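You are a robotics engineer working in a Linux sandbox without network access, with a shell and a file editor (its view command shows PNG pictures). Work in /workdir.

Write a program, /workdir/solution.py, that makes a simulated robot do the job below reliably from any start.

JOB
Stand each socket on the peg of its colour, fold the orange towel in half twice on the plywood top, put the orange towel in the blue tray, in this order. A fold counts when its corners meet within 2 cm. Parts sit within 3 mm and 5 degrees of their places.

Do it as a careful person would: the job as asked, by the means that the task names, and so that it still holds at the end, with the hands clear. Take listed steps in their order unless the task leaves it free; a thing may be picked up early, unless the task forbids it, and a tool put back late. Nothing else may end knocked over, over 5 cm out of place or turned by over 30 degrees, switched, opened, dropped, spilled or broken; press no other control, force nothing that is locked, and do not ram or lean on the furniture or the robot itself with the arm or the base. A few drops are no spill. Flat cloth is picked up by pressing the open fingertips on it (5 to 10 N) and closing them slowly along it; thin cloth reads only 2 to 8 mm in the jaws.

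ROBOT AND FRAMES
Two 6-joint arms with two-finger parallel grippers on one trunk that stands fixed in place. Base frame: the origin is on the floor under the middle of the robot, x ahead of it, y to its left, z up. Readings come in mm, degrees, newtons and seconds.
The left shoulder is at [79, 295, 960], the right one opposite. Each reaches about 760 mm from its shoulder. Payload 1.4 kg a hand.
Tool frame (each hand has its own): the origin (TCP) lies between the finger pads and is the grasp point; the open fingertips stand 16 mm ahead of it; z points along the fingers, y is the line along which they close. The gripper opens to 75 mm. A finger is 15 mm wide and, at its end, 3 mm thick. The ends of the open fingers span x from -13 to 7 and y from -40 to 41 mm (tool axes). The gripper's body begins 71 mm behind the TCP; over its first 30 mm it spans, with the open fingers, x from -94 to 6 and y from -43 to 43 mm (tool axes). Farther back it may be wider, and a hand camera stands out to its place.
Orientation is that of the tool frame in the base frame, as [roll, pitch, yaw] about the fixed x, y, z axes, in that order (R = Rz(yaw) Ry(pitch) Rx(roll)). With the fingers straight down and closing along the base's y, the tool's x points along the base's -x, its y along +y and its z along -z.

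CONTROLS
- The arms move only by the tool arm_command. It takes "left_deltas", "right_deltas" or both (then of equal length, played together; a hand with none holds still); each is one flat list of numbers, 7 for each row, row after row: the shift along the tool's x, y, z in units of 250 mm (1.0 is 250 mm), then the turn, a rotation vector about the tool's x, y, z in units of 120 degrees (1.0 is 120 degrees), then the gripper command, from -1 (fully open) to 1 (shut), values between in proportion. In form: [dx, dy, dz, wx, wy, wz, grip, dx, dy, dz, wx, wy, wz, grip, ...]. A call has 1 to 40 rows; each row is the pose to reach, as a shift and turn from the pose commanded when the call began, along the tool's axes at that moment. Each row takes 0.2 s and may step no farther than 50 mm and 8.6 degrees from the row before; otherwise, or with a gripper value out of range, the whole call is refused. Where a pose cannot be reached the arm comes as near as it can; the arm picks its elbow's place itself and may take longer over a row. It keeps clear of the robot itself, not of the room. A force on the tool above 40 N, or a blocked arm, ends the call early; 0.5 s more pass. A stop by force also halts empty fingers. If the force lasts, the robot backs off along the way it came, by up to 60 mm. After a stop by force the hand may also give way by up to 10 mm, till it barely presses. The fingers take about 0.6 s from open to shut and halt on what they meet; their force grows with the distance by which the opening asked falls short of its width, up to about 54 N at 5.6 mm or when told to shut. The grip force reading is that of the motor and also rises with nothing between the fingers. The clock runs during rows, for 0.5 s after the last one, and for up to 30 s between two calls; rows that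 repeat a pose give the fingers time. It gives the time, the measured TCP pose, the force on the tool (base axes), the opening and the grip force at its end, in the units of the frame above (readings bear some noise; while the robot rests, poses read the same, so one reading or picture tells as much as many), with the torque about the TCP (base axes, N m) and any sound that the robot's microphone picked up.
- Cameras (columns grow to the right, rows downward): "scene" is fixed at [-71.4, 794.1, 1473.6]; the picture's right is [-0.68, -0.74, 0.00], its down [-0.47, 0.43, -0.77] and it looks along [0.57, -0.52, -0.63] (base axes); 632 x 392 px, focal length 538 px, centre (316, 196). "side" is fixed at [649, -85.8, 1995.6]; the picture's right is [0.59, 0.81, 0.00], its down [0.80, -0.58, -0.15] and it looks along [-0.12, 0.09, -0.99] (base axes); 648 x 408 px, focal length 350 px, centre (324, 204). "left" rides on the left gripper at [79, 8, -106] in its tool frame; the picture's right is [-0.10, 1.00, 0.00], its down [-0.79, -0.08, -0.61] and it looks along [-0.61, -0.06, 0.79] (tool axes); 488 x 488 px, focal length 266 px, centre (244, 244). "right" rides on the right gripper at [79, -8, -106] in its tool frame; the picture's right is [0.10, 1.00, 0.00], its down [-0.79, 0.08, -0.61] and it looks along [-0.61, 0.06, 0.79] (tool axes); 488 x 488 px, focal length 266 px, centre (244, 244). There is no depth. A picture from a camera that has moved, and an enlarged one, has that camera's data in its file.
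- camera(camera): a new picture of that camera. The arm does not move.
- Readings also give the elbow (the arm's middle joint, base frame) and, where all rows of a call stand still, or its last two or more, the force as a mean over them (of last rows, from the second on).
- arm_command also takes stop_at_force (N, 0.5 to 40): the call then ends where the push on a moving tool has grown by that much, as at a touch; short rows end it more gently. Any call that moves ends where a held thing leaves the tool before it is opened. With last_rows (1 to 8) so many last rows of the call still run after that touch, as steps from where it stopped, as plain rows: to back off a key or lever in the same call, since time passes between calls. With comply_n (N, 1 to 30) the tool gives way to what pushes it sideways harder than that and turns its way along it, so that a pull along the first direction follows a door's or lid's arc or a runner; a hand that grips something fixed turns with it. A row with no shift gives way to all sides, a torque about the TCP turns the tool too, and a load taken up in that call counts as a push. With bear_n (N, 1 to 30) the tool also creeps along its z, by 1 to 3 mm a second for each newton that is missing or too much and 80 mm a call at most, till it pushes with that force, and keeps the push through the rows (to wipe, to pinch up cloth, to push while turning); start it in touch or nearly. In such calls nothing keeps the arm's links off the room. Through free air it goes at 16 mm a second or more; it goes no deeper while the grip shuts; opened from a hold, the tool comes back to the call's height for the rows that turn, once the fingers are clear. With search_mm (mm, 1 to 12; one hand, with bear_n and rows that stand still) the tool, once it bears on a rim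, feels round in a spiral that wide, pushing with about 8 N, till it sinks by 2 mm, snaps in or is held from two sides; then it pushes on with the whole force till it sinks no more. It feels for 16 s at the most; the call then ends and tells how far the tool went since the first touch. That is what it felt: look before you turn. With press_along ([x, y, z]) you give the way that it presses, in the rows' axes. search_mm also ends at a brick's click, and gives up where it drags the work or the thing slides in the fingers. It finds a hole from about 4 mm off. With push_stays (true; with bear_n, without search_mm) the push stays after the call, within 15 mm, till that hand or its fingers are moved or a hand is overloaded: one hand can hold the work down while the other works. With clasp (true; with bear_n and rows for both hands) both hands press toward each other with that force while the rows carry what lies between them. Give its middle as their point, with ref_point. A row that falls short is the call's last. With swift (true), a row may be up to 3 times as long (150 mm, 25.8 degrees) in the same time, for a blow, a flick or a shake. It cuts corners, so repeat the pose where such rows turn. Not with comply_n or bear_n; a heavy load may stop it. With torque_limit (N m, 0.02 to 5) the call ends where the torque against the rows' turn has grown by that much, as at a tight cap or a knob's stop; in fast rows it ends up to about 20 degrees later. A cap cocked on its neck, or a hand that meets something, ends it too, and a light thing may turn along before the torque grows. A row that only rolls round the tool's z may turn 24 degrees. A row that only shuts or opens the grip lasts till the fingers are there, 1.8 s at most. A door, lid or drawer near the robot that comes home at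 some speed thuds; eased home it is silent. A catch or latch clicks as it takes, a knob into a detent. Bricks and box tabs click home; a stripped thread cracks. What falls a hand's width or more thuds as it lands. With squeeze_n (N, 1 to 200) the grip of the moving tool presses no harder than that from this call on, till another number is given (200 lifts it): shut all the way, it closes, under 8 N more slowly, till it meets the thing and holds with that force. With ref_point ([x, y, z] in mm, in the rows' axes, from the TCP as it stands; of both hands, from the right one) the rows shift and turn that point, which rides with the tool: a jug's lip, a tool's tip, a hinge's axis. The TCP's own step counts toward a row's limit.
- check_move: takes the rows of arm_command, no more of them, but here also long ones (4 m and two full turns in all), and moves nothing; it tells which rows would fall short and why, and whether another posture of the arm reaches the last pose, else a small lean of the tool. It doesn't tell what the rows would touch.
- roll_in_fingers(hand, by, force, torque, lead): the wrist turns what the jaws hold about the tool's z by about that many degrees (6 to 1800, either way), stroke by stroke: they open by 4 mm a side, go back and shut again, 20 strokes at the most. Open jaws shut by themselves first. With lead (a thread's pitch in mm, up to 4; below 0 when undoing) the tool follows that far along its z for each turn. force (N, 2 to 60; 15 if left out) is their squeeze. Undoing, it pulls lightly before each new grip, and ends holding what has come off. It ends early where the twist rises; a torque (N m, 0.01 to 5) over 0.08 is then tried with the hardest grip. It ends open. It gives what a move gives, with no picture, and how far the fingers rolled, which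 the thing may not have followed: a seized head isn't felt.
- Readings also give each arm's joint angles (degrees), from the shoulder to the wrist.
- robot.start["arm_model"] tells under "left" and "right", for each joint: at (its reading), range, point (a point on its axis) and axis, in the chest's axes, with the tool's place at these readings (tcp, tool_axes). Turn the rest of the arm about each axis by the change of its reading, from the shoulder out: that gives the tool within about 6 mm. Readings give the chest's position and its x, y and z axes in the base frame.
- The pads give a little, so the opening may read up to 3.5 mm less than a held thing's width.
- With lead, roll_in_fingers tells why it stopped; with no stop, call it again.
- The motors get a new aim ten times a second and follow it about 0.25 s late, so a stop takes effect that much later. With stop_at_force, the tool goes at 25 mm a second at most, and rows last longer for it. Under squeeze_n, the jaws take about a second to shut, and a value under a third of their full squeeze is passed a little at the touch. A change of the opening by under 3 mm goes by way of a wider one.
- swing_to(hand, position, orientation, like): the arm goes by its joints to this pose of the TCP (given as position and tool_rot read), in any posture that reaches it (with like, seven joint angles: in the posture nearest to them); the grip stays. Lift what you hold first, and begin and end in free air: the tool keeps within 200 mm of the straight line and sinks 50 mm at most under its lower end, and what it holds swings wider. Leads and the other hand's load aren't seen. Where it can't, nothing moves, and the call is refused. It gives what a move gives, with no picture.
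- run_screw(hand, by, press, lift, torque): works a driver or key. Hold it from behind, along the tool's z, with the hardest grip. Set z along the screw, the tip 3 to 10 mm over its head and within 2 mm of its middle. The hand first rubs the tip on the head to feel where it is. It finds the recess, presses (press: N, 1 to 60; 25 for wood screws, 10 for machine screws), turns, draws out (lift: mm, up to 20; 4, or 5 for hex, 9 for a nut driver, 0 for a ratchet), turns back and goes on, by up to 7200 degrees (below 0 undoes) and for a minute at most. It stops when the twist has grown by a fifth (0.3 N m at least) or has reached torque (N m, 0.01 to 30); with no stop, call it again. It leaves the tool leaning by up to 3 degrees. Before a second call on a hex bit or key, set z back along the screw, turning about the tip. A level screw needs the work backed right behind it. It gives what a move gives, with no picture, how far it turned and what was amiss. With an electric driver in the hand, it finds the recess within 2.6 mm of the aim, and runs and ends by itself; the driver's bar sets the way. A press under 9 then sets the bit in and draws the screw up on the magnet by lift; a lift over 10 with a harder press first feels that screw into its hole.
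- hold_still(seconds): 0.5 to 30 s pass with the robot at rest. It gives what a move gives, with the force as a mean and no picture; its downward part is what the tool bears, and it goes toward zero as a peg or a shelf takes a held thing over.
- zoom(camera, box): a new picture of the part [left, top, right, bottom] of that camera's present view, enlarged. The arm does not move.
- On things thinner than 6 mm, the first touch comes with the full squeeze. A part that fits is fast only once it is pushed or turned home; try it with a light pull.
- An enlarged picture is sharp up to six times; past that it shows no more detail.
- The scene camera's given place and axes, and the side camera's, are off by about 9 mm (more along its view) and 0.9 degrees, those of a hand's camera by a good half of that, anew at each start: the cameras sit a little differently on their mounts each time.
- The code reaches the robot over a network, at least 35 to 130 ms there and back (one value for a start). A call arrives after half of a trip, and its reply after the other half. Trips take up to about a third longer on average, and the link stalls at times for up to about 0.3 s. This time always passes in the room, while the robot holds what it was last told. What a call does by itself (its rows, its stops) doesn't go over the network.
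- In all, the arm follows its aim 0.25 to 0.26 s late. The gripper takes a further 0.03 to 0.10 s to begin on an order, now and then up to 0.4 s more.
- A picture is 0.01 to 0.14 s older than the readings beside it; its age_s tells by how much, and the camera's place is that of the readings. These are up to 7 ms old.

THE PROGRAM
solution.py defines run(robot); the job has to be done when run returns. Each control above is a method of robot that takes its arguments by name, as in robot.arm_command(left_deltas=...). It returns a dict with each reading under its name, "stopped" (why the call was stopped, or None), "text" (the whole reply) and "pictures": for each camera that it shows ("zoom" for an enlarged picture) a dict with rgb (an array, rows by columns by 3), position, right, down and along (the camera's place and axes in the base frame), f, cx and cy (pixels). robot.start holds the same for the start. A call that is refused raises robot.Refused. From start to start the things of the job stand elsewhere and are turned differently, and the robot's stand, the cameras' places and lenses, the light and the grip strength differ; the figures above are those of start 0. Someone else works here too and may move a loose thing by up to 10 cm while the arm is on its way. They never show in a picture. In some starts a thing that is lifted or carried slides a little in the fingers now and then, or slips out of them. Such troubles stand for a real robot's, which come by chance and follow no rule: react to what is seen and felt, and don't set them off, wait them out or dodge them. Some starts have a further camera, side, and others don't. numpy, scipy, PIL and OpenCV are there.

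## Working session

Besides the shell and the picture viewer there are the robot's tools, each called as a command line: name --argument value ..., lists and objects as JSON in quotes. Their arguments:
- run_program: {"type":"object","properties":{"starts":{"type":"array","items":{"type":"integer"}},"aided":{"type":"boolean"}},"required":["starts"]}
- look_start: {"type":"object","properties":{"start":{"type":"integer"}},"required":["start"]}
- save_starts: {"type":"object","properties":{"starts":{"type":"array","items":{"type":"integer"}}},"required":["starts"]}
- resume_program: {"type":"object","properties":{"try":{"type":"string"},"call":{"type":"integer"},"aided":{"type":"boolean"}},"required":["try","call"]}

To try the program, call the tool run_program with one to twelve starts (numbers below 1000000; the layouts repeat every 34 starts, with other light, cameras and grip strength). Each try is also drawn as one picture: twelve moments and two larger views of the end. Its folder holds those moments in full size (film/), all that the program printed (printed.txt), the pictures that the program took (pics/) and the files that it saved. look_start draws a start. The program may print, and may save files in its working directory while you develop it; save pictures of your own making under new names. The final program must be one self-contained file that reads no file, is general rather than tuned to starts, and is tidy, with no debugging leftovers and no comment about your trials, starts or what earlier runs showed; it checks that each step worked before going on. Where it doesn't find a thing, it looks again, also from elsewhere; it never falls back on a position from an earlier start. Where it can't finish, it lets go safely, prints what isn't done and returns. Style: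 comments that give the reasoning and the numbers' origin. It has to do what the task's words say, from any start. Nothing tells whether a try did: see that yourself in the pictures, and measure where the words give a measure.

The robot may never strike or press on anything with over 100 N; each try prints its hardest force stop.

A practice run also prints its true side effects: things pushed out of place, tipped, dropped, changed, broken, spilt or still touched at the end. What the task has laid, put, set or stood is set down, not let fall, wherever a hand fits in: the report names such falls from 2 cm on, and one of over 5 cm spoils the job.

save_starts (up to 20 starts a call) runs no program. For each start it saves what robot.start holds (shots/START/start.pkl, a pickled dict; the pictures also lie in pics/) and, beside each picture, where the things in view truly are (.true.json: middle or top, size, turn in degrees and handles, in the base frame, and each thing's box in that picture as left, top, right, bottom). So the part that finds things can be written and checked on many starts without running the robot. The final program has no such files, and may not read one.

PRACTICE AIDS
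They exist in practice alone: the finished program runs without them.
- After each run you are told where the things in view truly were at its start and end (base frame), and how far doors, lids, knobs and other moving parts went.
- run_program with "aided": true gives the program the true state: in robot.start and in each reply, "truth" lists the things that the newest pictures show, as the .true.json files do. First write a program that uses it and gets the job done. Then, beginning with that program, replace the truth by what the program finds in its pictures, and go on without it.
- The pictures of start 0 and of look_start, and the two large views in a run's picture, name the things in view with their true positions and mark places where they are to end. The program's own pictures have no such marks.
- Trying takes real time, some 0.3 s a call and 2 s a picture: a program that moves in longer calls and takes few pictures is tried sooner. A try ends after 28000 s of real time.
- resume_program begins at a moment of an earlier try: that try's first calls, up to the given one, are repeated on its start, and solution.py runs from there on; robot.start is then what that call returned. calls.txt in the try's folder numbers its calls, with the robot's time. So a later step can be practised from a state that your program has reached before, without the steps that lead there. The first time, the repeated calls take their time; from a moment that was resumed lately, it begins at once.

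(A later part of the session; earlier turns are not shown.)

```bash
cd /workdir && cat src/h_sockets.py
```

```text
# ---------------------------------------------------------------- setting the sockets

GRIP_HEIGHT = 33        # of the TCP over a socket's foot: the pads then cover its upper half
# Where to look for loose sockets, from the rail's middle: in front of it, then round about.
SURVEY = ((-115, -80), (-115, 160), (-220, 40), (-130, 320), (-130, -240), (0, 130), (0, -110))
CARRY = 47              # a carried socket clears the loose ones, and falls no farther if it slips
# The hand's parts that dip when it leans (tool frame): the body's edges and the camera.
HAND = np.array([[-94, y, z] for y in (-60, -20, 20, 60) for z in (-71, -115)] + [[95, 0, -106]])
# Leans before and after standing a socket up, with its top away from the hand (1) or toward it.
SWINGS = ((1, (-27, 42)), (-1, (38, -31)))


def anchor(view, rail):
    """Correct a view's camera by the labels that it shows. Gives their number."""
    labels = {k: label_middle(view, rail.labels[k], rail.axes)
              for k in np.flatnonzero(view.shows(view.project(rail.labels)))}
    labels = {k: pixel for k, pixel in labels.items() if pixel is not None}
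    if labels:
        def pose(v):
            place, axes = view.arm.camera(view.joints + v[:6], view.way)
            return place + v[6:], axes

        def misfit(v):
            return (view.project(rail.labels[list(labels)], pose(v)) - list(labels.values())).ravel()
        fit = np.zeros(9)
        for scale in (5, .6):
            fit = robust_fit(misfit, fit, lambda v: v / np.repeat([.15, .7], [6, 3]), scale, 3)
        view.place, view.axes = pose(fit)
    return len(labels)


class Sockets:
    """Takes the sockets from the table to their pegs."""

    def __init__(self, rig, arm, rail):
        self.rig, self.arm, self.rail = rig, arm, rail
        self.loose = {}                 # colour index: the point of the table under the socket
        self.fallen, self.seated = {}, set()
        self.doubted = [], []           # standing and fallen finds that a close look did not bear out

    def missing(self):
        return [index for index in range(len(COLOURS)) if index not in self.seated]

    def survey(self, wanted):
        """Find the loose sockets anew, looking farther afield until the wanted one shows."""
        self.loose, self.fallen, scores = {}, {}, {}
        for number, offset in enumerate(SURVEY):
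            middle = self.rail.spot(*offset)
            view = self.rig.look_at(self.arm, middle, 330, 10, above=18)
            standing = standing_sockets(view, middle, (160, 190), self.rail.pegs[list(self.seated)])
            for index in self.missing():
                finds = []
                if index in standing:
                    foot, score = standing[index]
                    raised = view.cast(view.project(foot + HEIGHT * Z), RAIL_TOP + HEIGHT) - HEIGHT * Z
                    finds.append((raised if self.rail.covers(raised) else foot, score, False))
                foot, axis, score = lying_socket(view, index, middle, 180)
                if score > .5:
                    finds.append((at_height(foot + HEIGHT / 2 * axis, TABLE), score, True))
                for spot, score, fallen in finds:
                    score *= .25 ** sum(k == index and length(spot - other) < 15 for k, other in self.doubted[fallen])
                    if score > scores.get(index, 0):
                        self.loose[index], scores[index], self.fallen[index] = spot, score, fallen
            if number and scores.get(wanted, 0) >= .3:
                break
        note('survey', number, [k for k in self.fallen if self.fallen[k]], {k: (int(length((p - tsock(k))[:2])), round(float(scores[k]), 1)) for k, p in self.loose.items()})  #D

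    def grasp_axes(self, index):
        """A hand direction that suits the socket and its peg and keeps off the neighbours.

        A lean of 25 degrees lets the camera see under the held socket and reaches far pegs.
        """
        arm, foot, peg = self.arm, self.loose[index], self.rail.pegs[index]

        def crowding(axes):
            fingers = foot + np.outer([1, -1], axes[:, 1]) * (RADIUS[index] + 10)
            return -min([12] + [length((fingers - other)[:, :2]).min() - RADIUS[k]
                                for k, other in self.loose.items() if k != index])
        for lean in (25, 30, 18, 35, 10, 2, 40, -6):
            if arm.reaches(peg + GRIP_HEIGHT * Z, hand_axes(bearing(peg - arm.base), lean)):
                options = [hand_axes(bearing(foot - arm.base) + swing, lean) for swing in (0, 20, -20, 40, -40)]
                for axes in sorted(options, key=crowding)[:2]:
                    if self.rig.can_reach(arm, foot + (GRIP_HEIGHT - 5) * Z - 8 * X, axes):
                        return axes
        raise Trouble(f"the {COLOURS[index]} socket is out of reach")

    def pick(self, index):
        """Grasp a standing socket. Gives its foot and axis in the tool's frame, or None."""
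        rig, arm, guess = self.rig, self.arm, self.loose[index]
        axes = self.grasp_axes(index)
        arm.grip = grip_for(2 * RADIUS[index] + 14)
        rig.move(arm, guess + 76 * Z, axes)
        view = rig.look(arm, guess + 22 * Z, 2)
        found = standing_sockets(view, guess, (18, 18))
        if index not in found:
            return None
        foot, _, agree = fit_socket(view, index, found[index][0], Z, [3, 3, .5, .5, .5, .01])
        if agree < .4:
            return None
        self.loose[index] = foot
        place = foot + GRIP_HEIGHT * Z + 1.5 * axes[:, 0]
        rig.settle(arm, place + 28 * Z, axes, 2.2)
        rig.move(arm, place, axes, 9)
        rig.open_to({arm: 0}, 2)
        place, axes = arm.pose()
        note(COLOURS[index], 'held', arm.width, axes.T @ (foot + GRIP_HEIGHT * Z - place), round(agree, 2))  #D
        return (axes.T @ (foot - place) * [1, 0, 1], axes.T @ Z) if self.holds(index) else None

    def holds(self, index):
        return abs(self.arm.width - 2 * RADIUS[index] + 1) < 4

    def see_held(self, index, hold):
        """Measure the held socket against the rail, both in one picture.

        Gives the socket in the tool's frame, and how far it is from sitting on its peg.
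        """
        (place, axes), peg = self.arm.pose(), self.rail.pegs[index]
        view = self.rig.look(self.arm, peg + 14 * Z, 2)
        foot, axis = place + axes @ hold[0], axes @ hold[1]
        best = fit_socket(view, index, foot, axis, [3, 2, 3, 3, 3, .01])
        if best[2] < .65:               # it has slid or swung between the pads
            for swing in (0, -10, 10, -20, 20, -30, 30):
                swung = turn(swing * axes[:, 1])
                for slide in (0, 3, 6, 9, 12, -3):
                    fit = fit_socket(view, index, place + swung @ (foot - place) - slide * Z,
                                     swung @ axis, [3, 2, 3, 6, 6, .01])
                    best = max(best, fit, key=lambda f: f[2])
        if best[2] > .45:
            foot, axis, _ = best
        in_view = view.axes.T @ (foot - view.place)
        labels = anchor(view, self.rail)
        over = view.place + view.axes @ in_view - peg
        note('  hover', axes.T @ (foot - place) - hold[0], axis[:2] * 57, round(best[2], 2), labels, over)  #D
        return (axes.T @ (foot - place), axes.T @ axis), over

    def set_down(self, index, hold):
        """Carry the held socket to its peg and lower it. Tells whether it went all the way."""
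        rig, arm, peg = self.rig, self.arm, self.rail.pegs[index]
        start, axes = arm.pose()
        x, y, _ = (start - self.rail.pegs[3]) @ self.rail.axes
        path = [(start + 12 * Z, axes), (start + CARRY * Z, axes)]
        axes = turn((bearing(peg - arm.base) - bearing(axes[:, 1]) + 90) * Z) @ axes
        place = at_height(peg, PEG_TOP + 7) - axes @ hold[0]
        # Seated sockets stand higher, so pass in front of them and come in squarely.
        way = [self.rail.spot(-60, y)] * int(x > -60) + [self.rail.spot(-60, PEG_Y[index]), place]
        rig.follow({arm: path + [(at_height(spot, start[2] + CARRY), axes) for spot in way] + [(place, axes)]}, 20)
        for _ in range(6):
            if not self.holds(index):
                break
            rig.settle(arm, place, axes, 2)
            hold, over = self.see_held(index, hold)
            place, axes = arm.pose()
            seat = place + axes @ hold[0] - over
            tilt = np.degrees(np.cross(axes @ hold[1], Z))
            axes = turn(tilt * (length(tilt) > 2)) @ axes
            place = seat + (PEG_TOP + 7 - RAIL_TOP) * Z - axes @ hold[0]
            if length(tilt) > 5 or length(over[:2]) > 6:
                continue
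            if length(tilt) > 2 or length(over[:2]) > .9:
                rig.settle(arm, place, axes, 1.2)
            # A socket that meets the peg's top skids forward, so err a little on the near side.
            rig.move(arm, seat - axes @ hold[0] - [.3, 0, 2], axes, 4, False)
            short = (arm.pose()[0] + axes @ hold[0] - seat)[2]
            note('  down', arm.pose()[0] + axes @ hold[0] - seat, arm.force)  #D
            if short < 4:
                return True
            rig.move(arm, place + 3 * Z, axes, 8)
        return False

    def let_go(self, index):
        """Open just enough to clear the socket, as its neighbours are close, and rise."""
        place, axes = self.arm.pose()
        self.rig.open_to({self.arm: 2 * RADIUS[index] + 6}, 2)
        self.rig.move(self.arm, at_height(place, max(place[2], TABLE + 92)), axes, 15)

    def put_back(self, index, hold):
        place, axes = self.arm.pose()
        goal = self.loose[index] - axes @ hold[0]
        way = place, self.rail.spot(-60, PEG_Y[index]), goal
        self.rig.follow({self.arm: [(at_height(spot, goal[2] + CARRY), axes) for spot in way]}, 20)
        self.rig.move(self.arm, goal - Z, axes, 8, False)

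    def is_seated(self, index, view):
        anchor(view, self.rail)
        peg = self.rail.pegs[index]
        foot, axis, agree = fit_socket(view, index, peg, Z, [3, 3, .5, 2, 2, .01])
        note('  seat', foot - peg, round(agree, 2), tsock(index) - [*TRAIL[:2], 0] - PEG_Y[index] * Y)  #D
        return agree > .5 and length(foot - peg) < 3.5 and axis[2] > np.cos(np.radians(5))

    def has_room(self, index, place, axes):
        """Whether the hand can take this low pose without touching the rail or a socket."""
        hand = place + HAND @ axes.T
        hand = hand[hand[:, 2] < RAIL_TOP + HEIGHT + 15]
        others = [*self.rail.pegs, *(spot for k, spot in self.loose.items() if k != index)]
        return (all((length((hand - other)[:, :2]) > 45).all() for other in others)
                and ((hand - self.rail.pegs[3]) @ self.rail.axes[:, 0] < 0).all()     # the leaflet is behind
                and self.rig.can_reach(self.arm, place, axes))

    def free_place(self, index, heading, leans):
        """A bare spot in front of the rail, and a heading at which the hand can lean so there."""
        spots = [self.rail.spot(x, y) for x in (-110, -140, -170) for y in range(-100, 161, 40)]
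        spots = [spot for spot in spots if all(length(spot - other) > 60 or k == index
                                               for k, other in self.loose.items())]
        options = [(spot, way) for spot in spots for way in range(-90, 91, 15)]
        for spot, way in sorted(options, key=lambda o: length(o[0] - self.loose[index]) + abs(o[1] - heading)):
            if all(self.has_room(index, spot + 20 * Z, hand_axes(way, lean)) for lean in leans):
                return spot, way
        raise Trouble(f"there is no room to stand the {COLOURS[index]} socket up")

    def shift_fallen(self, index, first, second):
        """Grasp a fallen socket in one pose of the hand and let go of it in another."""
        rig, arm = self.rig, self.arm
        arm.grip = grip_for(2 * RADIUS[index] + 16)
        rig.move(arm, first[0] + 80 * Z, first[1])
        rig.settle(arm, first[0] + 40 * Z, first[1], 2.5)
        rig.move(arm, *first, 9, False)
        rig.open_to({arm: 0}, 2)
        note('  fallen held', arm.width, arm.pose()[0] - first[0], arm.force)  #D
        if self.holds(index):
            rig.follow({arm: [(place + CARRY * Z, axes) for place, axes in (first, second)]}, 25)
        if self.holds(index):
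            rig.move(arm, *second, 6, False)
            note('  fallen put', arm.width, arm.pose()[0] - second[0], arm.force)  #D
            self.loose[index] = at_height(second[0], TABLE)
        rig.open_to({arm: 2 * RADIUS[index] + 12}, 4)
        place, axes = arm.pose()
        rig.follow({arm: [(place + 20 * Z - 15 * axes[:, 2], axes), (place + 100 * Z, axes)]}, 15)

    def stand_up(self, index):
        """Put a fallen socket back on its foot.

        The gripper's body and the camera leave the hand a swing of only 69 degrees over the
        table. That does: from 21 degrees a socket rocks onto its foot, as it topples at 30.
        Where there is no room for the swing, the socket is first laid somewhere else.
        """
        for _ in range(3):
            spot = self.loose[index]
            view = self.rig.look_at(self.arm, spot + 12 * Z, 230, -5, above=24, zoom=2)
            foot, axis, score = lying_socket(view, index, spot, 45)
            note('fallen', index, score, foot, axis)  #D
            if score < .35:
                self.doubted[True].append((index, spot))
                return

            def grasp(heading, lean):   # the fingers reach 7 mm past the widest part
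                axes = hand_axes(heading, lean)
                return foot + 24 * axis + 9 * axes[:, 2] / axes[2, 2], axes
            for sense, leans in SWINGS:
                place, axes = grasp(bearing(sense * axis), leans[0])
                if self.has_room(index, place, axes):
                    spot, heading = self.free_place(index, bearing(sense * axis), leans[1:])
                    swing = hand_axes(heading, leans[1]) @ axes.T
                    rim = RADIUS[index] * length((swing @ axis)[:2])
                    note('  swing', leans, spot, heading)  #D
                    return self.shift_fallen(index, (place, axes),
                                             (spot + (rim - 1) * Z + swing @ (place - foot), swing @ axes))
            for (sense, leans), lean in [(swing, lean) for lean in (5, 25, -10) for swing in SWINGS]:
                place, axes = grasp(bearing(sense * axis), lean)
                if self.has_room(index, place, axes):
                    spot, heading = self.free_place(index, bearing(sense * axis), leans)
                    note('  shift', leans, spot, heading)  #D
                    self.shift_fallen(index, (place, axes), (at_height(spot, place[2]), hand_axes(heading, lean)))
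                    break

    def seat(self, index):
        """Try a few times to bring a standing socket to its peg."""
        for attempt in range(3):
            if attempt or index not in self.loose:
                self.survey(index)
            if index not in self.loose or self.fallen[index]:
                return
            peg = self.rail.pegs[index]
            if length(self.loose[index] - peg) < 12 and self.is_seated(index, self.look_at_peg(index)):
                break
            hold = self.pick(index)
            if not hold:
                self.doubted[False].append((index, self.loose[index]))
            if hold and not self.set_down(index, hold) and self.holds(index):
                self.put_back(index, hold)
            self.let_go(index)
            if length(self.arm.pose()[0] - peg) < 100 and self.is_seated(index, self.rig.look(self.arm, peg + 14 * Z, 2)):
                break
        else:
            return
        self.seated.add(index)
        del self.loose[index]

    def look_at_peg(self, index):
        return self.rig.look_at(self.arm, self.rail.pegs[index] + 14 * Z, 220, 15, zoom=1.5)

    def check(self):
        """Look along the rail and note anew which sockets are on their pegs."""
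        self.seated = set()
        for index in (1, 4, 6, 0, 2, 3, 5):
            if index not in self.seated:
                view = self.look_at_peg(index)
                self.seated |= {k for k in self.missing() if abs(k - index) < 2 and self.is_seated(k, view)}
        note('check', self.seated)  #D

    def run(self):
        for sweep in range(5):
            for index in self.missing():        # smallest first, as on the leaflet
                try:
                    if sweep:                   # fallen ones wait until the table is clear
                        self.survey(index)
                        if self.fallen.get(index):
                            self.stand_up(index)
                            del self.loose[index]
                    self.seat(index)
                except Trouble as trouble:
                    print(trouble)
            self.check()
            if not self.missing():
                return
```

```bash
cd /workdir && cat src/i_towel.py dev/e13.py dev/dbg.py dev/mk.sh dev/t7.py dev/lib.py dev/mock.py dev/sh.py dev/ed.py
```

```text
class Towel:
    """Folds the towel and draws it into the tray."""

    def __init__(self, rig, middle):
        self.rig, self.middle = rig, middle

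    def outline_of(self, guess, mask_of, z, offsets):
        """Look straight along the table at a thing, and again if it was not in the middle."""
        rig, arm = self.rig, self.rig.right
        for _ in range(3):
            views = [rig.look_at(arm, guess + offset * X, 340 + abs(offset), 0, -bearing(guess - arm.base), above=22)
                     for offset in offsets]
            outline, area = footprint(views, mask_of, z)
            if outline is None or length(middle_of(outline) - guess) < 35:
                break
            guess = middle_of(outline)
        return outline, area

    def survey(self, offsets=(0,)):
        """The towel's corners: near left, near right, far right, far left."""
        outline, self.area = self.outline_of(self.middle, cloth_mask, TABLE + 2, offsets)
        if outline is None:
            raise Trouble("the towel is nowhere to be seen")
        self.middle, corners = middle_of(outline), quadrangle(outline)
        corners = np.roll(corners, -np.argmax(corners @ (Y - X)), 0)
        note('towel', length(corners - np.roll(corners, -1, 0)).round(), int(self.area))  #D
        return corners

    def glide(self, hands, forward, way, step):
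        """Move fingertips, {arm: (spot, axes)}, through (mm forward of the spot, mm high)."""
        return self.rig.follow({arm: [tip_pose(arm, at_height(spot + ahead * forward, TABLE + height), axes)
                                      for ahead, height in way] for arm, (spot, axes) in hands.items()}, step)

    def fold_over(self, hands, corners, forward, pile):
        for way, step in (((-135, 125), (-50, 60 + pile)), 15), (((-12, 28 + pile),), 12):
            self.glide(hands, forward, way, step)
            for arm, (spot, axes) in hands.items():
                across = np.cross(Z, forward)
                outward = unit(forward + np.sign((corners[arm] - spot) @ across) * across)
                seen = corner_near(self.rig.look(arm), corners[arm], outward)
                note('  far', arm.name, arm.width, None if seen is None else seen - corners[arm])  #D
                if seen is not None:
                    hands[arm], corners[arm] = (spot + seen - corners[arm], axes), seen
        self.glide(hands, forward, [(0, 8 + pile)], 8)
        note('  laid', *[tip_of(arm) - at_height(h[0], TABLE) for arm, h in hands.items()]); tw('laid')  #D
        [self.rig.look(arm) for arm in hands]  #D
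        self.rig.open_to({arm: 26 for arm in hands}, 2)
        self.glide(hands, forward, [(VAR['brush'], VAR['low'] + pile)], 10)
        self.glide(hands, forward, [(VAR['brush'] + 5, 40), (30, 100)], 20)
        [self.rig.look(arm) for arm in hands]  #D

    def first_fold(self):
        rig = self.rig
        corners = self.survey((70, -70))
        ahead = unit(corners[2] + corners[3] - corners[0] - corners[1])
        left = np.cross(Z, ahead)
        opening = VAR['open1']
        inward = {arm: (opening / 2 - 5) * ahead - VAR['in1'] * arm.side * left for arm in rig.arms}
        hands = {arm: (corner + inward[arm], hand_axes(bearing(ahead), 0, 90 * arm.side))
                 for arm, corner in zip(rig.arms, corners)}
        for arm in rig.arms:
            arm.grip = grip_for(opening)
        self.glide({arm: (corner + 15 * ahead - 25 * arm.side * left, hands[arm][1]) for arm, corner in zip(rig.arms, corners)}, ahead, [(0, 75)], 35)
        own = {}
        for arm, guess in zip(rig.arms, corners):
            for attempt in range(3):
                corner = corner_near(rig.look(arm), guess, unit(arm.side * left - ahead))
                if corner is None:
                    raise Trouble("corner not seen")
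                own[arm] = corner - guess
                pinch(rig, arm, corner + inward[arm], hands[arm][1], opening, 6)
                if arm.width > 1.7:
                    break
                rig.open_to({arm: 40}, 4)
                self.glide({arm: (guess + 15 * ahead - 25 * arm.side * left, hands[arm][1])}, ahead, [(0, 75)], 25)
        self.glide({arm: (spot + own[arm], axes) for arm, (spot, axes) in hands.items()}, ahead, [(0, 20)], 10)
        far, half = max(corners[:, 0].min() + 175, 470), length(corners[0] - corners[1]) / 2
        half = 185
        targets = {arm: own[arm] + [far, self.middle[1] + 10 + arm.side * half, TABLE + 1] for arm in rig.arms}
        hands = {arm: (targets[arm] - [opening - 5, (VAR['in1'] - 2) * arm.side - 3, 0], hand_axes(0, 0, 90 * arm.side)) for arm in rig.arms}
        self.glide(hands, X, [(-204, 135)], 15)
        self.fold_over(hands, targets, X, 0)
        rig.rest(rig.left)
        self.middle = at_height(targets[rig.right] + [-80, half, 0], TABLE)
        gaps('fold1', ((0, 3), (1, 2)))  #D

    def second_fold(self):
        rig, arm = self.rig, self.rig.right
        arm.grip = -1
        corners = self.survey()
        left = unit(corners[0] + corners[3] - corners[1] - corners[2])
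        ahead = np.cross(left, Z)
        opening = VAR['open2']
        axes, inward = hand_axes(bearing(ahead), 0), (opening / 2 - VAR['out2']) * left - VAR['in2'] * ahead
        arm.grip = grip_for(opening)
        self.glide({arm: (corners[2] + inward, axes)}, ahead, [(25, 85)], 35)
        corner = corner_near(rig.look(arm), corners[2], unit(ahead - left))
        note('  corner', None if corner is None else corner - corners[2])  #D
        if corner is None:
            corner = corners[2]
        pinch(rig, arm, corner + inward, turn(VAR['tilt2'] * ahead) @ axes, opening, VAR['n2'])
        inward = tip_of(arm) - corner
        rig.look(arm, tip_of(arm), 2)  #D
        self.glide({arm: (corner + inward, axes)}, left, [(0, 20), (25, 45)], 12)
        rig.look(arm); note('  w', arm.width); tw('raised')  #D
        self.glide({arm: (corner + inward, axes)}, left, [(0, 140)], 15)
        rig.look(arm); note('  w', arm.width); tw('lifted')  #D
        target = corner + (inward @ left + 270 - (opening - 45)) * left
        hands = {arm: (target + (inward @ ahead - 1) * ahead - (opening - VAR['out2'] - 3) * left, axes)}
        targets = {arm: target}
        self.fold_over(hands, targets, left, 5)
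        self.middle = at_height(targets[arm] - 80 * ahead - 92 * left, TABLE)
        gaps('fold2', ((0, 3), (1, 3), (2, 3)))  #D

    def to_tray(self):
        rig, arm = self.rig, self.rig.right
        arm.grip = -1
        rig.rest(arm)
        outline, _ = self.outline_of(find_roughly(rig, arm, tray_mask, 70000, "tray"), tray_mask, TABLE + 30, (50, -50))
        centre, size, yaw = cv2.minAreaRect(outline[:, :2].astype(np.float32))
        centre, inlet = at_height(centre, TABLE), turn(wrap(yaw, 90) * Z) @ -Y
        note('tray', centre - ttray()[0], np.array(size), wrap(yaw - ttray()[1], 90))  #D
        corners = self.survey()
        ahead = unit(corners[2] - corners[1])
        left = np.cross(Z, ahead)
        opening = VAR['open3']
        roll = carry_grip(self, (corners[1] + corners[2]) / 2, ahead, left)
        axes = hand_axes(bearing(ahead), 0, roll)
        spot = tip_of(arm); gaps('pinched', ((0, 3), (1, 3), (2, 3)))  #D
        rig.look(arm)  #D
        high = VAR['high']
        self.glide({arm: (spot, axes)}, -left, [(0, 20), (15, high)], 15)
        hands = {arm: (centre, hand_axes(bearing(inlet) + 90, 0, roll))}
        self.glide(hands, inlet, [(max(-170, (spot - centre) @ inlet + 60), high), (-40, high)], 15)
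        rig.look(arm); gaps('rim', ((0, 3), (1, 3), (2, 3)))  #D
        self.glide(hands, inlet, [(45, 45), (72, 18)], 12)
        note('  w', arm.width); rig.look(arm)  #D
        rig.open_to({arm: 40}, 2)
        self.glide(hands, inlet, [(72, 100)], 15)
        arm.grip = -1
        self.middle = centre
        self.survey()
        gaps('end', ((0, 3), (1, 3), (2, 3)))  #D


STARTS=[72,87,88,89,90,91,92,93,94,95,96,97]
def slide(rig,arm,shift,rows,openings=None):
    p,R=arm.pose(); j0=arm.joints_for(p,R,arm.joints)[0]
    return rig.send({arm:[arm.aim+arm.joints_for(p+shift*(k+1)/rows,R,j0)[0]-j0 for k in range(rows)]},grips=openings and [grip_for(o) for o in openings])
def carry_grip(t,edge,ahead,left):
    rig,arm=t.rig,t.rig.right; mode,opening,x=VAR['carry']; P=((0,3),(1,3),(2,3))
    if mode!='along':
        if mode=='hold':
            L=rig.left; L.grip=1; h={L:(edge+75*left,hand_axes(0,0))}
            t.glide(h,left,[(0,60)],35); t.glide(h,left,[(0,2)],8); rig.press(L,4)
        axes=turn(x*ahead)@hand_axes(bearing(ahead),0); arm.grip=grip_for(opening)
        place,axes=tip_pose(arm,at_height(edge-12*left,TABLE)+(opening/2+2)*axes[:,1],axes)
        rig.move(arm,place+60*Z,axes); rig.settle(arm,place+20*Z,axes,2.5); rig.move(arm,place-Z,axes,6,False); rig.press(arm,3)
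        note('scoop0',arm.pose()[0]-place,arm.force,arm.reaches(place,axes)); rig.look(arm,tip_of(arm),1.5)
        slide(rig,arm,48*left,10); note('scoop1',arm.pose()[0]-place,arm.force); rig.look(arm,tip_of(arm),1.5); gaps('slid',P)
        slide(rig,arm,-opening/2*axes[:,1],8,list(np.linspace(opening,0,9)[1:])); rig.open_to({arm:0},3)
        note('  pinch right',arm.width); rig.look(arm,tip_of(arm),1.5)
        if mode=='hold': t.glide(h,left,[(0,60)],15); rig.rest(L)
        if arm.width>2: return 0
        rig.open_to({arm:opening},4); rig.move(arm,arm.pose()[0]+80*Z-30*left,axes); arm.grip=-1
        c=t.survey(); edge=(c[1]+c[2])/2; opening,x=50,8
    axes=hand_axes(bearing(ahead),0,-90); arm.grip=grip_for(opening)
    t.glide({arm:(edge+x*left,axes)},left,[(0,70)],35); rig.look(arm)
    pinch(rig,arm,edge+x*left,axes,opening,7)
    return -90
def run(robot):
    global VAR
    rig=Rig(spy(robot)); quiet()
    k=[s%34 for s in STARTS].index(layout())
    VAR=dict(open1=42,in1=(20,50,70)[k%3],brush=50,low=8,open2=50,out2=6,tilt2=(4,7)[k%2],n2=7,in2=75,open3=0,high=60,
      carry=[('along',45,7),('along',60,7),('along',45,14),('along',60,14),('scoop',40,50),('hold',40,50),('hold',40,35),('scoop',40,60),('along',35,7),('along',50,10),('hold',40,60),('along',50,4)][k]); print(k,VAR)
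    try:
        rig.rest(*rig.arms)
        towel=find_roughly(rig,rig.left,cloth_mask,117000,'towel')
        rail=calibrate_on_rail(rig,rig.left,towel)
        try: Sockets(rig,rig.left,rail).run()
        except Exception:
            import traceback; print(traceback.format_exc())
        rig.rest(rig.left)
        towel=find_roughly(rig,rig.right,cloth_mask,117000,'towel')
        calibrate_on_towel(rig,rig.right,towel)
        t=Towel(rig,towel); t.first_fold(); t.second_fold(); t.to_tray()
    except Exception:
        import traceback; print(traceback.format_exc())
    finally: dump()
import pickle
LOG=[]; CALLS=[]
class Spy:
    def __init__(s,robot): s.r=robot; s.start=robot.start; s.Refused=robot.Refused; s.last=robot.start; s.n=0; s.tr={}; s.note(robot.start)
    def note(s,r):
        for t in r.get('truth') or []: s.tr[t['name']]=t
    def __getattr__(s,k):
        def f(**kw):
            r=getattr(s.r,k)(**kw); s.n+=1; s.note(r)
            if 't' in r: s.last=r
            CALLS.append((s.n,k,kw,{a:b for a,b in r.items() if a not in('pictures','truth')}))
            if r.get('stopped'): print('  [%d %s]'%(s.n,r['stopped'][11:].replace('; the commanded pose is now the measured one','')))
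            return r
        return f
_vi=View.__init__
def _init(self,picture,arm=None):
    _vi(self,picture,arm)
    if not any(picture is p for p in SPY.start['pictures'].values()):
        LOG.append(dict(n=SPY.n,picture=picture,place=self.place,axes=self.axes,arm=arm and arm.name,joints=arm and arm.joints.copy(),way=arm and arm.way.copy(),errors=arm and arm.errors.copy(),width=arm and arm.width,pose=arm and arm.pose(),truth=dict(SPY.tr)))
View.__init__=_init
np.set_printoptions(precision=1,suppress=True,linewidth=200)
def spy(robot):
    global SPY
    SPY=Spy(robot); return SPY
def dump(): pickle.dump((SPY.start,LOG),open('log.pkl','wb')); pickle.dump(CALLS,open('calls.pkl','wb'))
def snap(at,half=120,cam='scene'):
    v=View(SPY.start['pictures'][cam]); u=v.project(np.array(at,float)); h=half*v.f/length(v.place-at)
    hh=np.array([h*1.6,h]); u=np.clip(u,hh,v.size-hh)
    View(SPY.zoom(camera=cam,box=[int(x) for x in (*(u-hh),*(u+hh))])['pictures']['zoom'])
def own():
    SPY.hold_still(seconds=0.5); t=SPY.tr['orange towel']; return np.array(t['own_corners'])
def tw(tag):
    c=own(); t=SPY.tr['orange towel']; print(SPY.n,tag,c.astype(int).tolist(),t.get('lies_open'),t.get('top_z'),{k:v for k,v in t.items() if k not in('name','centre','corners','own_corners','lies_open','top_z','box')}); return c
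def note(*a): print(SPY.n,*[round(float(x),2) if isinstance(x,(float,np.floating)) else x for x in a])
def tsock(k):
    t=SPY.tr.get(COLOURS[k]+' banded socket'); return np.array(t['centre'])-19*Z if t else np.zeros(3)
_spy=spy
def spy(robot):
    global TRAIL
    s=_spy(robot); t=s.tr.get('plywood top'); TRAIL=np.array([t['top'][0]-26,t['top'][1]+342,0]) if t else np.zeros(3)
    return s
def tw(tag):
    if 'orange towel' in SPY.tr: c=own(); print(SPY.n,tag,c.astype(int).tolist(),SPY.tr['orange towel'].get('top_z'))
def gaps(tag,pairs):
    if 'orange towel' in SPY.tr:
        c=own(); t=SPY.tr['orange towel']; print(SPY.n,'GAP',tag,*[(c[a]-c[b]).astype(int) for a,b in pairs],c[3].astype(int),t.get('lies_open'),t.get('top_z'))
def ttray():
    t=SPY.tr.get('blue tray'); return (np.array(t.get('top') or t['centre']),t['yaw']) if t else (np.zeros(3),0)
def quiet():
    import sys,builtins
    f=open('out.txt','w'); p=builtins.print
    globals()['print']=lambda *a,**k:p(*a,file=f,flush=True,**k)
def layout():
    return int(np.argmin(length(np.array([[354, 391, 580, -20], [438, 337, 630, 30], [388, 375, 630, 30], [325, 280, 530, -20], [489, 423, 630, 30], [442, 241, 580, -20], [476, 207, 630, -70], [367, 231, 580, -120], [468, 206, 580, -20], [365, 467, 530, 80], [400, 396, 580, -20], [264, 437, 480, 30], [371, 387, 580, -20], [316, 132, 530, -120], [444, 333, 580, -70], [375, 100, 580, -70], [403, 542, 530, -20], [473, 525, 580, 30], [429, 282, 530, 30], [301, 406, 480, -20], [276, 151, 480, -20], [457, 336, 580, 30], [360, 418, 530, -70], [321, 343, 530, 30], [402, 138, 580, -70], [402, 518, 480, 30], [466, 400, 580, -70], [468, 282, 630, -70], [432, 196, 580, -120], [321, 479, 480, -20], [518, 356, 630, -70], [445, 84, 580, -120], [349, 224, 530, -20], [352, 437, 580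, 30]])-[*SPY.tr['orange banded socket']['centre'][:2],*SPY.tr['plywood top']['top'][:2]])))
def lay_down(S,index,heading,flip):
    # practice only: put a socket on its side
    rig,arm=S.rig,S.arm; foot=S.loose[index]; a,b=(-20,40) if flip else (38,-22)
    for h in sorted(range(-90,91,15),key=abs):
        if S.has_room(index,foot+28*Z,hand_axes(h,a)):
            spot,h2=S.free_place(index,heading,[b]); A,B=hand_axes(h,a),hand_axes(h2,b)
            S.shift_fallen(index,(foot+28*Z,A),(spot+(RADIUS[index]*.87+1)*Z+B@A.T@(28*Z),B)); return
    note('cannot lay',index)
#!/bin/bash
# usage: mk.sh experiment.py
cd /workdir; cat src/[a-y]_*.py dev/dbg.py dev/$1 > solution.py; python3 -m py_compile solution.py; date
import glob,sys,re,numpy as np
rows=[]
for d in sorted(glob.glob(f'runs/{sys.argv[1]}*')):
    L=open(d+'/out.txt').read().split('\n')
    k=int(L[0].split()[0]); V=eval(L[0].split(' ',1)[1])
    G={}
    for l in L:
        if ' GAP ' in l: G[l.split()[2]]=np.array([[int(x) for x in g.split()] for g in re.findall(r'\[([^\]]*)\]',l)][:-1])
    w=[l.split()[3] for l in L if ' pinch ' in l]
    f=lambda g:' '.join(','.join(map(str,r)) for r in g)
    def worst(g):
        if len(g)==2: return '(%d/%d)'%(np.linalg.norm(g[:,:2],axis=1).max(),np.linalg.norm(g,axis=1).max())
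        g=np.r_[g,[[0,0,0]]]; D=g[:,None]-g; return '(%d/%d)'%(np.linalg.norm(D[...,:2],axis=2).max(),np.linalg.norm(D,axis=2).max())
    rows.append((k,f"{d.split('start')[1]} {[V.get(x) for x in sys.argv[2].split(',') if x]} w {' '.join(w)} | "+' | '.join(f"{t} {f(G[t])} {worst(G[t])}" for t in sys.argv[3].split(',') if t in G)))
for k,r in sorted(rows): print(r)
import glob,pickle,json,os
exec(''.join(open(f).read() for f in sorted(glob.glob('/workdir/src/[a-y]_*.py'))))
np.set_printoptions(precision=2,suppress=True,linewidth=200)
def truth(n):
    th={}
    for f in glob.glob(f'/workdir/shots/{n%34}/pics/*.true.json'):
        for t in json.load(open(f))['things']: th[t['name']]=t
    return th
def tile(ims,cols,fn='/workdir/view/a.png',sc=1):
    ims=[cv2.resize(i,None,fx=sc,fy=sc,interpolation=cv2.INTER_AREA if sc<1 else cv2.INTER_CUBIC) for i in ims]
    H=max(i.shape[0] for i in ims); W=max(i.shape[1] for i in ims)
    ims=[np.pad(i,((0,H-i.shape[0]),(0,W-i.shape[1]),(0,0))) for i in ims]
    while len(ims)%cols: ims.append(ims[0]*0)
    cv2.imwrite(fn,np.vstack([np.hstack(ims[i:i+cols]) for i in range(0,len(ims),cols)]))
def bgr(v): return np.ascontiguousarray(v.rgb[:,:,::-1].astype(np.uint8))
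def dot(im,u,c=(0,255,0),r=1):
    for p in np.reshape(u,(-1,2)):
        if np.abs(p).max()<5000: cv2.circle(im,(int(round(p[0])),int(round(p[1]))),r,c,-1)
def oldviews(d):
    out=[]
    for t,r,c in pickle.load(open(d+'/log.pkl','rb')):
        if t.startswith('move'): last=r; cmd=c
        elif t in('cam','zoom'):
            for k,p in r['pictures'].items():
                if k!='zoom': h=k
                v=View(p); v.reading=last; v.cmd=cmd; v.hand=h; v.zoom=k=='zoom'; out.append(v)
    return out
def load(d):
    start,L=pickle.load(open(glob.glob(f'/workdir/runs/{d}/log.pkl')[0],'rb'))
    arms={n:Arm(start,n) for n in('left','right')}; out=[]
    for l in L:
        a=arms.get(l['arm'])
        if a: a.joints,a.way=l['joints'],l['way']; a.set_errors(np.r_[l['errors'],0][:13])
        v=View(l['picture'],a); v.l=l; v.n=l['n']; out.append(v)
    return start,arms,out
# crude stand-in robot, only to shake out exceptions
import sys,pickle,os,time,importlib.util,numpy as np
from scipy.spatial.transform import Rotation
spec=importlib.util.spec_from_file_location('S','/workdir/solution.py'); S=importlib.util.module_from_spec(spec); spec.loader.exec_module(S)
import json,glob
n=int(sys.argv[1]) if len(sys.argv)>1 else 0
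th={t['name']:t for f in glob.glob(f'/workdir/shots/{n}/pics/*.true.json') for t in json.load(open(f))['things']}
RGB=np.array([[230,100,25],[140,60,180],[230,185,30],[40,160,50],[40,80,190],[200,30,25],[235,235,235]],float)
X,Y,Z=np.eye(3)
class Mock:
    class Refused(Exception): pass
    def __init__(s):
        s.start=pickle.load(open(f'/workdir/shots/{n}/start.pkl','rb')); s.start['truth']=list(th.values())
        s.arms={k:S.Arm(s.start,k) for k in('left','right')}; s.pose={k:a.forward(a.joints)[:2] for k,a in s.arms.items()}; s.w={k:75. for k in s.arms}
        T=th['plywood top']['top']; s.rail=S.Rail([T[0]-26,T[1]+342,0]); s.t=0; s.calls=0; s.pics=0
        s.sock=[[np.array(th[c+' banded socket']['centre'])-19*Z,Z] for c in S.COLOURS]; s.held=None
        s.towel=np.array(th['orange towel']['own_corners']); s.folds=0; t=th['blue tray']; s.tray=np.array(t.get('top') or t['centre']),S.turn(t['yaw']*Z)
    def reply(s):
        r=dict(stopped=None,text='every row is in reach',t=s.t)
        for k,a in s.arms.items():
            p,R=s.pose[k]; r.update({k+'_position':p,k+'_tool_rot':Rotation.from_matrix(R).as_euler('xyz',True),k+'_joint angles':np.insert(a.joints,2,0),k+'_gripper_width':s.w[k],k+'_ft_force':[0,0,0]})
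        return r
    def drop(s,i):
        f,a=s.sock[i]
        if a[2]>.8: s.sock[i]=[S.at_height(f,S.RAIL_TOP if S.length(f-s.rail.pegs[i])<20 else 735),Z]
        else: s.sock[i]=[S.at_height(f,735+S.RADIUS[i]),S.unit(a*[1,1,0])]
    def check_move(s,**k): return s.reply()
    def hold_still(s,**k): return s.reply()
    def arm_command(s,**kw):
        s.calls+=1
        for k,a in s.arms.items():
            if k+'_deltas' not in kw: continue
            rows=np.reshape(kw[k+'_deltas'],(-1,7)); p0,R0=s.pose[k]; assert len(rows)<=40
            for r in rows:
                p,R=p0+R0@r[:3]*250,R0@S.turn(r[3:6]*120); assert S.length(p-s.pose[k][0])<=50 and S.length(S.turn_vector(R.T@s.pose[k][1]))<=8.6
                s.pose[k]=p,R; a.joints,ok=a.solve(p,R,a.joints)
                if not ok: print('unreachable',k,p,a.joints)
            w=(1-r[6])*37.5
            if k=='left' and s.held and w>2*S.RADIUS[s.held[0]]: s.drop(s.held[0]); s.held=None
            if k=='left' and w<5 and not s.held:
                for i,(f,ax) in enumerate(s.sock):
                    if S.length(f+30*ax-p)<18: s.held=i,R.T@(f-p)*[1,0,1],R.T@ax
            if k=='left' and s.held: i,f,ax=s.held; s.sock[i]=[p+R@f,R@ax]; w=2*S.RADIUS[i]-1
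            elif w<1 and(p[2]<765 or 0<s.w[k]<9): w=(2.4,4.8,7.5,7.5)[s.folds]
            elif k=='right' and 0<s.w[k]<9 and w>9:
                s.folds+=1
                c,h=((p+[-50,165,0],(80,185)),(p+[-10,-55,0],(80,92)),(s.tray[0],(80,92)))[min(s.folds,3)-1]
                s.towel=np.array([[c[0]+a_*h[0],c[1]+b*h[1],736] for a_,b in((-1,1),(-1,-1),(1,-1),(1,1))])
            s.w[k]=w
        s.t+=.2*len(rows)+.6
        return s.reply()
    def camera(s,camera): return s.zoom(camera,None)
    def zoom(s,camera,box):
        s.pics+=1; P=dict(s.start['pictures'][camera]); H,W=P['rgb'].shape[:2]
        if camera in s.arms:
            a=s.arms[camera]; P['position'],A=a.camera(a.joints,0); P['right'],P['down'],P['along']=A.T
        if box: z=W/(box[2]-box[0]); P['f']*=z; P['cx']=(P['cx']-box[0])*z; P['cy']=(P['cy']-box[1])*z
        o=np.array(P['position']); u,v=np.meshgrid(np.arange(2*W)/2+.25,np.arange(2*H)/2+.25)
        d=(np.stack([(u-P['cx'])/P['f'],(v-P['cy'])/P['f'],u*0+1],-1)@np.array([P['right'],P['down'],P['along']])).astype(np.float32)
        hit=lambda z:o+d*((z-o[2])/np.minimum(d[...,2:],-1e-3)); im=np.zeros(d.shape)+[185,150,95]
        g=hit(736); m=True
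        for a,b in zip(s.towel,np.roll(s.towel,-1,0)): m=m&((g-a)@np.cross(Z,b-a)>0)
        im[(abs((hit(765)-s.tray[0])@s.tray[1])[...,:2]<132).all(-1)]=[55,100,150]; im[m]=[205,90,45]
        g=hit(S.RAIL_TOP); m=(abs(g-s.rail.pegs[3]+12*X)[...,:2]<[36,145]).all(-1); c=np.zeros((m.sum(),3))+30
        for l,col in zip(s.rail.labels,RGB): c[(abs(g[m]-l)[:,:2]<6.1).all(-1)]=col
        im[m]=c; dn=d/np.linalg.norm(d,axis=-1,keepdims=True)
        for i in sorted(range(7),key=lambda i:-S.length(s.sock[i][0]-o)):
            f,ax=s.sock[i]; e=f+19*ax-o; m=dn@S.unit(e)>np.cos(30/S.length(e)); D=dn[m]; c=im[m]; R=S.RADIUS[i]
            w=o-f; Dp=D-np.outer(D@ax,ax); wp=w-(w@ax)*ax; A=(Dp**2).sum(1); B=Dp@wp; q=B*B-A*(wp@wp-R*R); t=(-B-np.sqrt(abs(q)))/A; h=w@ax+t*(D@ax)
            c[(q>0)&(h>0)&(h<38)]=[120,100,75] if ax[2]>.7 else [100,100,105]; c[(q>0)&(h>16)&(h<28.3)]=RGB[i]
            for e in(0,38):
                if (w@ax-e)*(e-19)>0: r=S.length(wp+((e-w@ax)/(D@ax))[:,None]*Dp); c[r<R]=150; c[r<.72*R]=40
            im[m]=c
        P['rgb']=im.reshape(H,2,W,2,3).mean((1,3)).astype(np.uint8)
        return dict(pictures={'zoom' if box else camera:P})
os.makedirs('/tmp/mock',exist_ok=True); os.chdir('/tmp/mock'); S.FRICTION*=1e-3; S.PLAY*=0; S.STIFFNESS*=100
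m=Mock(); S.fingertip_pixels=lambda v:v.project(S.FINGERTIPS,(v.arm.lens,v.arm.lens_axes))
if len(sys.argv)>2: exec(sys.argv[2])
t=time.time(); open('out.txt','w'); S.run(m); print(open('out.txt').read()); print('sim',m.t,'calls',m.calls,'pics',m.pics,'real',time.time()-t)
# usage: sh.py cols scale run:sel ...   (sel: python slice/list on the logged views)
exec(open('/workdir/dev/lib.py').read())
import sys
ims=[]
for a in sys.argv[3:]:
    d,sel=a.split('=')
    L=pickle.load(open(glob.glob(f'/workdir/runs/{d}/log.pkl')[0],'rb'))[1]
    if sel[0]=='n':
        lo,hi=map(int,sel[1:].split('-')); L=[l for l in L if lo<=l['n']<=hi]
    else: L=[L[i] for i in eval(f'np.r_[{sel}]')]
    for l in L:
        im=np.ascontiguousarray(l['picture']['rgb'][:,:,::-1]); 
        if im.shape[1]>488: im=cv2.resize(im,None,fx=488/im.shape[1],fy=488/im.shape[1],interpolation=cv2.INTER_AREA)
        cv2.putText(im,f"{d[4:]} {l['n']}",(3,20),0,.7,(0,255,255),2); ims.append(im)
tile(ims,int(sys.argv[1]),sc=float(sys.argv[2]))
def sub(f,*pairs):
    f=f if '/' in f else '/workdir/src/'+f
    s=open(f).read()
    for a,b in zip(pairs[::2],pairs[1::2]):
        assert s.count(a)==1,(s.count(a),a)
        s=s.replace(a,b)
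    open(f,'w').write(s)
```

```bash
cd /workdir && python3 dev/t7.py 015 in1,tilt2,carry fold1,fold2,end; ls runs/015_start96 runs/015_start96/film; grep -v "hover\|seat\|down\|held" runs/015_start96/out.txt | cut -c1-220
```

```text
72 [20, 4, ('along', 45, 7)] w 2.2 2.2 5.9 3.0 | fold1 -1,2,10 -10,4,17 (10/20) | fold2 1,2,3 14,7,0 16,-1,19 (16/24) | end 2,6,1 23,1,0 21,-2,3 (23/23)
87 [50, 7, ('along', 60, 7)] w 2.3 2.1 8.3 4.4 | fold1 -1,3,1 1,4,9 (4/9) | fold2 3,-4,3 -13,0,15 -19,-28,5 (33/34) | end 4,-5,2 -9,-6,9 5,-31,4 (31/31)
88 [70, 4, ('along', 45, 14)] w 2.3 0.0 0.0 0.0 2.3 2.3 | fold1 -46,-41,4 -262,13,14 (262/262) | fold2 -48,-42,1 -47,-243,3 -21,-1,5 (247/247) | end 3,-103,1 47,-445,14 65,-160,16 (447/447)
89 [20, 7, ('along', 60, 14)] w 2.6 2.3 2.1 2.1 | fold1 -6,2,1 -3,4,15 (6/15) | fold2 7,-18,0 -89,-29,3 80,-107,0 (186/186) | end 7,-13,0 -84,-42,3 67,-98,-1 (161/161)
90 [50, 4, ('scoop', 40, 50)] w 2.2 2.2 2.6 2.2 | fold1 1,4,1 3,5,10 (5/11) | fold2 15,-25,1 -25,-1,3 17,-206,6 (209/209) | end 15,-13,-16 -31,6,-1 52,-145,-20 (172/173)
91 [70, 7, ('hold', 40, 50)] w 2.3 0.0 0.0 0.0 1.7 0.0 1.7 | fold1 -190,-24,14 -319,-13,0 (319/319) | fold2 -203,-10,22 -164,-228,2 -90,-56,1 (280/280) | end -187,-159,0 -76,-403,7 -31,-156,7 (410/410)
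92 [20, 4, ('hold', 40, 35)] w 2.3 2.3 6.7 6.8 | fold1 -1,3,8 -6,4,14 (7/15) | fold2 0,3,2 6,-1,1 8,-4,9 (10/12) | end -1,4,2 7,3,1 12,-3,8 (14/15)
93 [50, 7, ('scoop', 40, 60)] w 2.2 0.0 0.0 0.0 1.9 0.0 2.2 | fold1 -54,-30,6 -255,18,1 (255/255) | fold2 -55,-30,7 -219,-356,1 27,-373,0 (417/417) | end -62,-20,5 -236,-230,43 -168,-306,4 (349/349)
94 [70, 4, ('along', 35, 7)] w 2.4 2.4 4.9 0.0 | fold1 -64,4,2 -62,3,2 (64/64) | fold2 -64,4,2 -61,-2,11 -1,-6,2 (64/64)
95 [20, 7, ('along', 50, 10)] w 2.3 2.6 4.2 1.8 | fold1 -4,1,9 -5,4,15 (6/16) | fold2 -1,-3,9 -28,-84,2 75,-233,0 (244/244) | end -6,6,13 -15,-54,6 87,-178,1 (206/206)
96 [50, 4, ('hold', 40, 60)] w 2.2 4.0 4.5 4.0 | fold1 -1,2,6 2,2,8 (2/8) | fold2 0,2,2 -3,3,3 -6,-3,14 (7/15) | end 0,2,2 -1,4,3 -4,-1,12 (5/12)
97 [70, 7, ('along', 50, 4)] w 2.3 0.0 0.0 0.0 1.8 0.0 | fold1 -310,-42,0 -318,-16,0 (318/318) | fold2 -317,-18,0 -205,-234,2 2,-29,3 (319/319) | end -317,-18,0 -205,-234,2 2,-29,3 (319/319)
runs/015_start96:
calls.pkl
calls.txt
film
film.png
log.pkl
out.txt
pics
printed.txt
solution.py

runs/015_start96/film:
00_0s.png
01_18s.png
02_42s.png
03_65s.png
04_89s.png
05_114s.png
06_154s.png
07_191s.png
08_230s.png
09_288s.png
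10_352s.png
11_413s.png
10 {'open1': 42, 'in1': 50, 'brush': 50, 'low': 8, 'open2': 50, 'out2': 6, 'tilt2': 4, 'n2': 7, 'in2': 75, 'open3': 0, 'high': 60, 'carry': ('hold', 40, 60)}
24 rail [7, 6, 7, 6, 6, 7, 5] [8.  2.2 0.8] [ 0.  -0.1  0.  -0.4  3.1 -0.8  5.   0.2 -5.6  0.  -0.1  0.1  1.7] 0.22
28 survey 1 [] {0: (8, 1.0), 1: (8, 1.0), 2: (5, 1.0), 3: (7, 1.0), 4: (6, 1.0), 5: (9, 1.0), 6: (5, 0.4)}
138 swinging 1.22
153 check {0, 1, 2, 3, 4, 5, 6}
174 cal [3, 4, 3, 2, 3, 0, 2] [ 0.   0.   0.1  1.7  2.6 -0.2  2.2  4.2  2.5  0.3  0.1 -0.1 -1. ] 0.37
178 towel [368. 316. 366. 312.] 115888
184   touch [-2.5  1.2 -0.2] -0.2 [-0.2  0.6  7.3]
185   pinch left 2.2 [-0.7  2.1 -0.3]
190   touch [-1.8  2.1 -0.7] 0.02 [-0.1 -0.4  8.3]
191   pinch right 4.0 [ 2.7  2.5 -0.6]
195   far left 2.2 [-26.4   6.7   0. ]
196   far right 2.2 [-24.1   4.6   0. ]
198   far left 2.2 [0.5 0.1 0. ]
199   far right 2.2 [0.2 0.9 0. ]
200   laid [ 1.5 -1.4 11. ] [ 1.6 -1.9  9.5]
201 laid [[446, 58, 745], [455, -303, 750], [510, -311, 736], [499, 62, 736]] 762.0
210 GAP fold1 [-1  2  6] [2 2 8] [499  62 736] 0.52 749.0
212 towel [376. 160. 378. 158.] 59968
214   corner [2.9 3.6 0. ]
218   touch [-2.9  0.3  0.2] 3.41 [2.  0.5 8.4]
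219   pinch right 4.5 [-4.6  1.7  0. ]
222   w 4.3
223 raised [[500, 55, 740], [492, -294, 790], [489, -292, 775], [500, 53, 736]] 798.0
225   w 4.3
226 lifted [[503, -3, 741], [498, -316, 885], [494, -314, 873], [503, -5, 736]] 895.0
228   far right 4.3 [-0.1 22.4  0. ]
230   far right 4.3 [-0.4 -0.8  0. ]
231   laid [ 3.6  1.5 13.4]
232 laid [[504, -2, 738], [494, -70, 761], [491, -67, 748], [504, -4, 736]] 771.0
238 GAP fold2 [0 2 2] [-3  3  3] [-6 -3 14] [504  -4 736] 0.26 754.0
244 tray [-11.4  -0.5 -15. ] [260.6 268.2] -0.85
246 towel [186. 162. 186. 160.] 30446
253 scoop0 [0.1 0.4 1.1] [1.3 0.3 3.4] True
255 scoop1 [ 4.3 25.5  0.1] [ 1.5 -4.9  3.2]
257 GAP slid [0 2 2] [-3  3  3] [-6 -2 14] [504  -4 736] 0.26 757.0
259   pinch right 4.0
263 GAP pinched [0 2 2] [-3  4  3] [-6 -2 14] [504  -4 736] 0.25 761.0
268 GAP rim [1 3 1] [-1  8  8] [-6 10 16] [ 591 -332  743] 0.18 829.0
269   w 3.6
274 towel [188. 164. 187. 160.] 30786
275 GAP end [0 2 2] [-1  4  3] [-4 -1 12] [ 605 -419  740] 0.26 757.0
```

```bash
cd /workdir && python3 dev/sh.py 5 0.7 015_start96=n176-275
```

```text
(no output)
```

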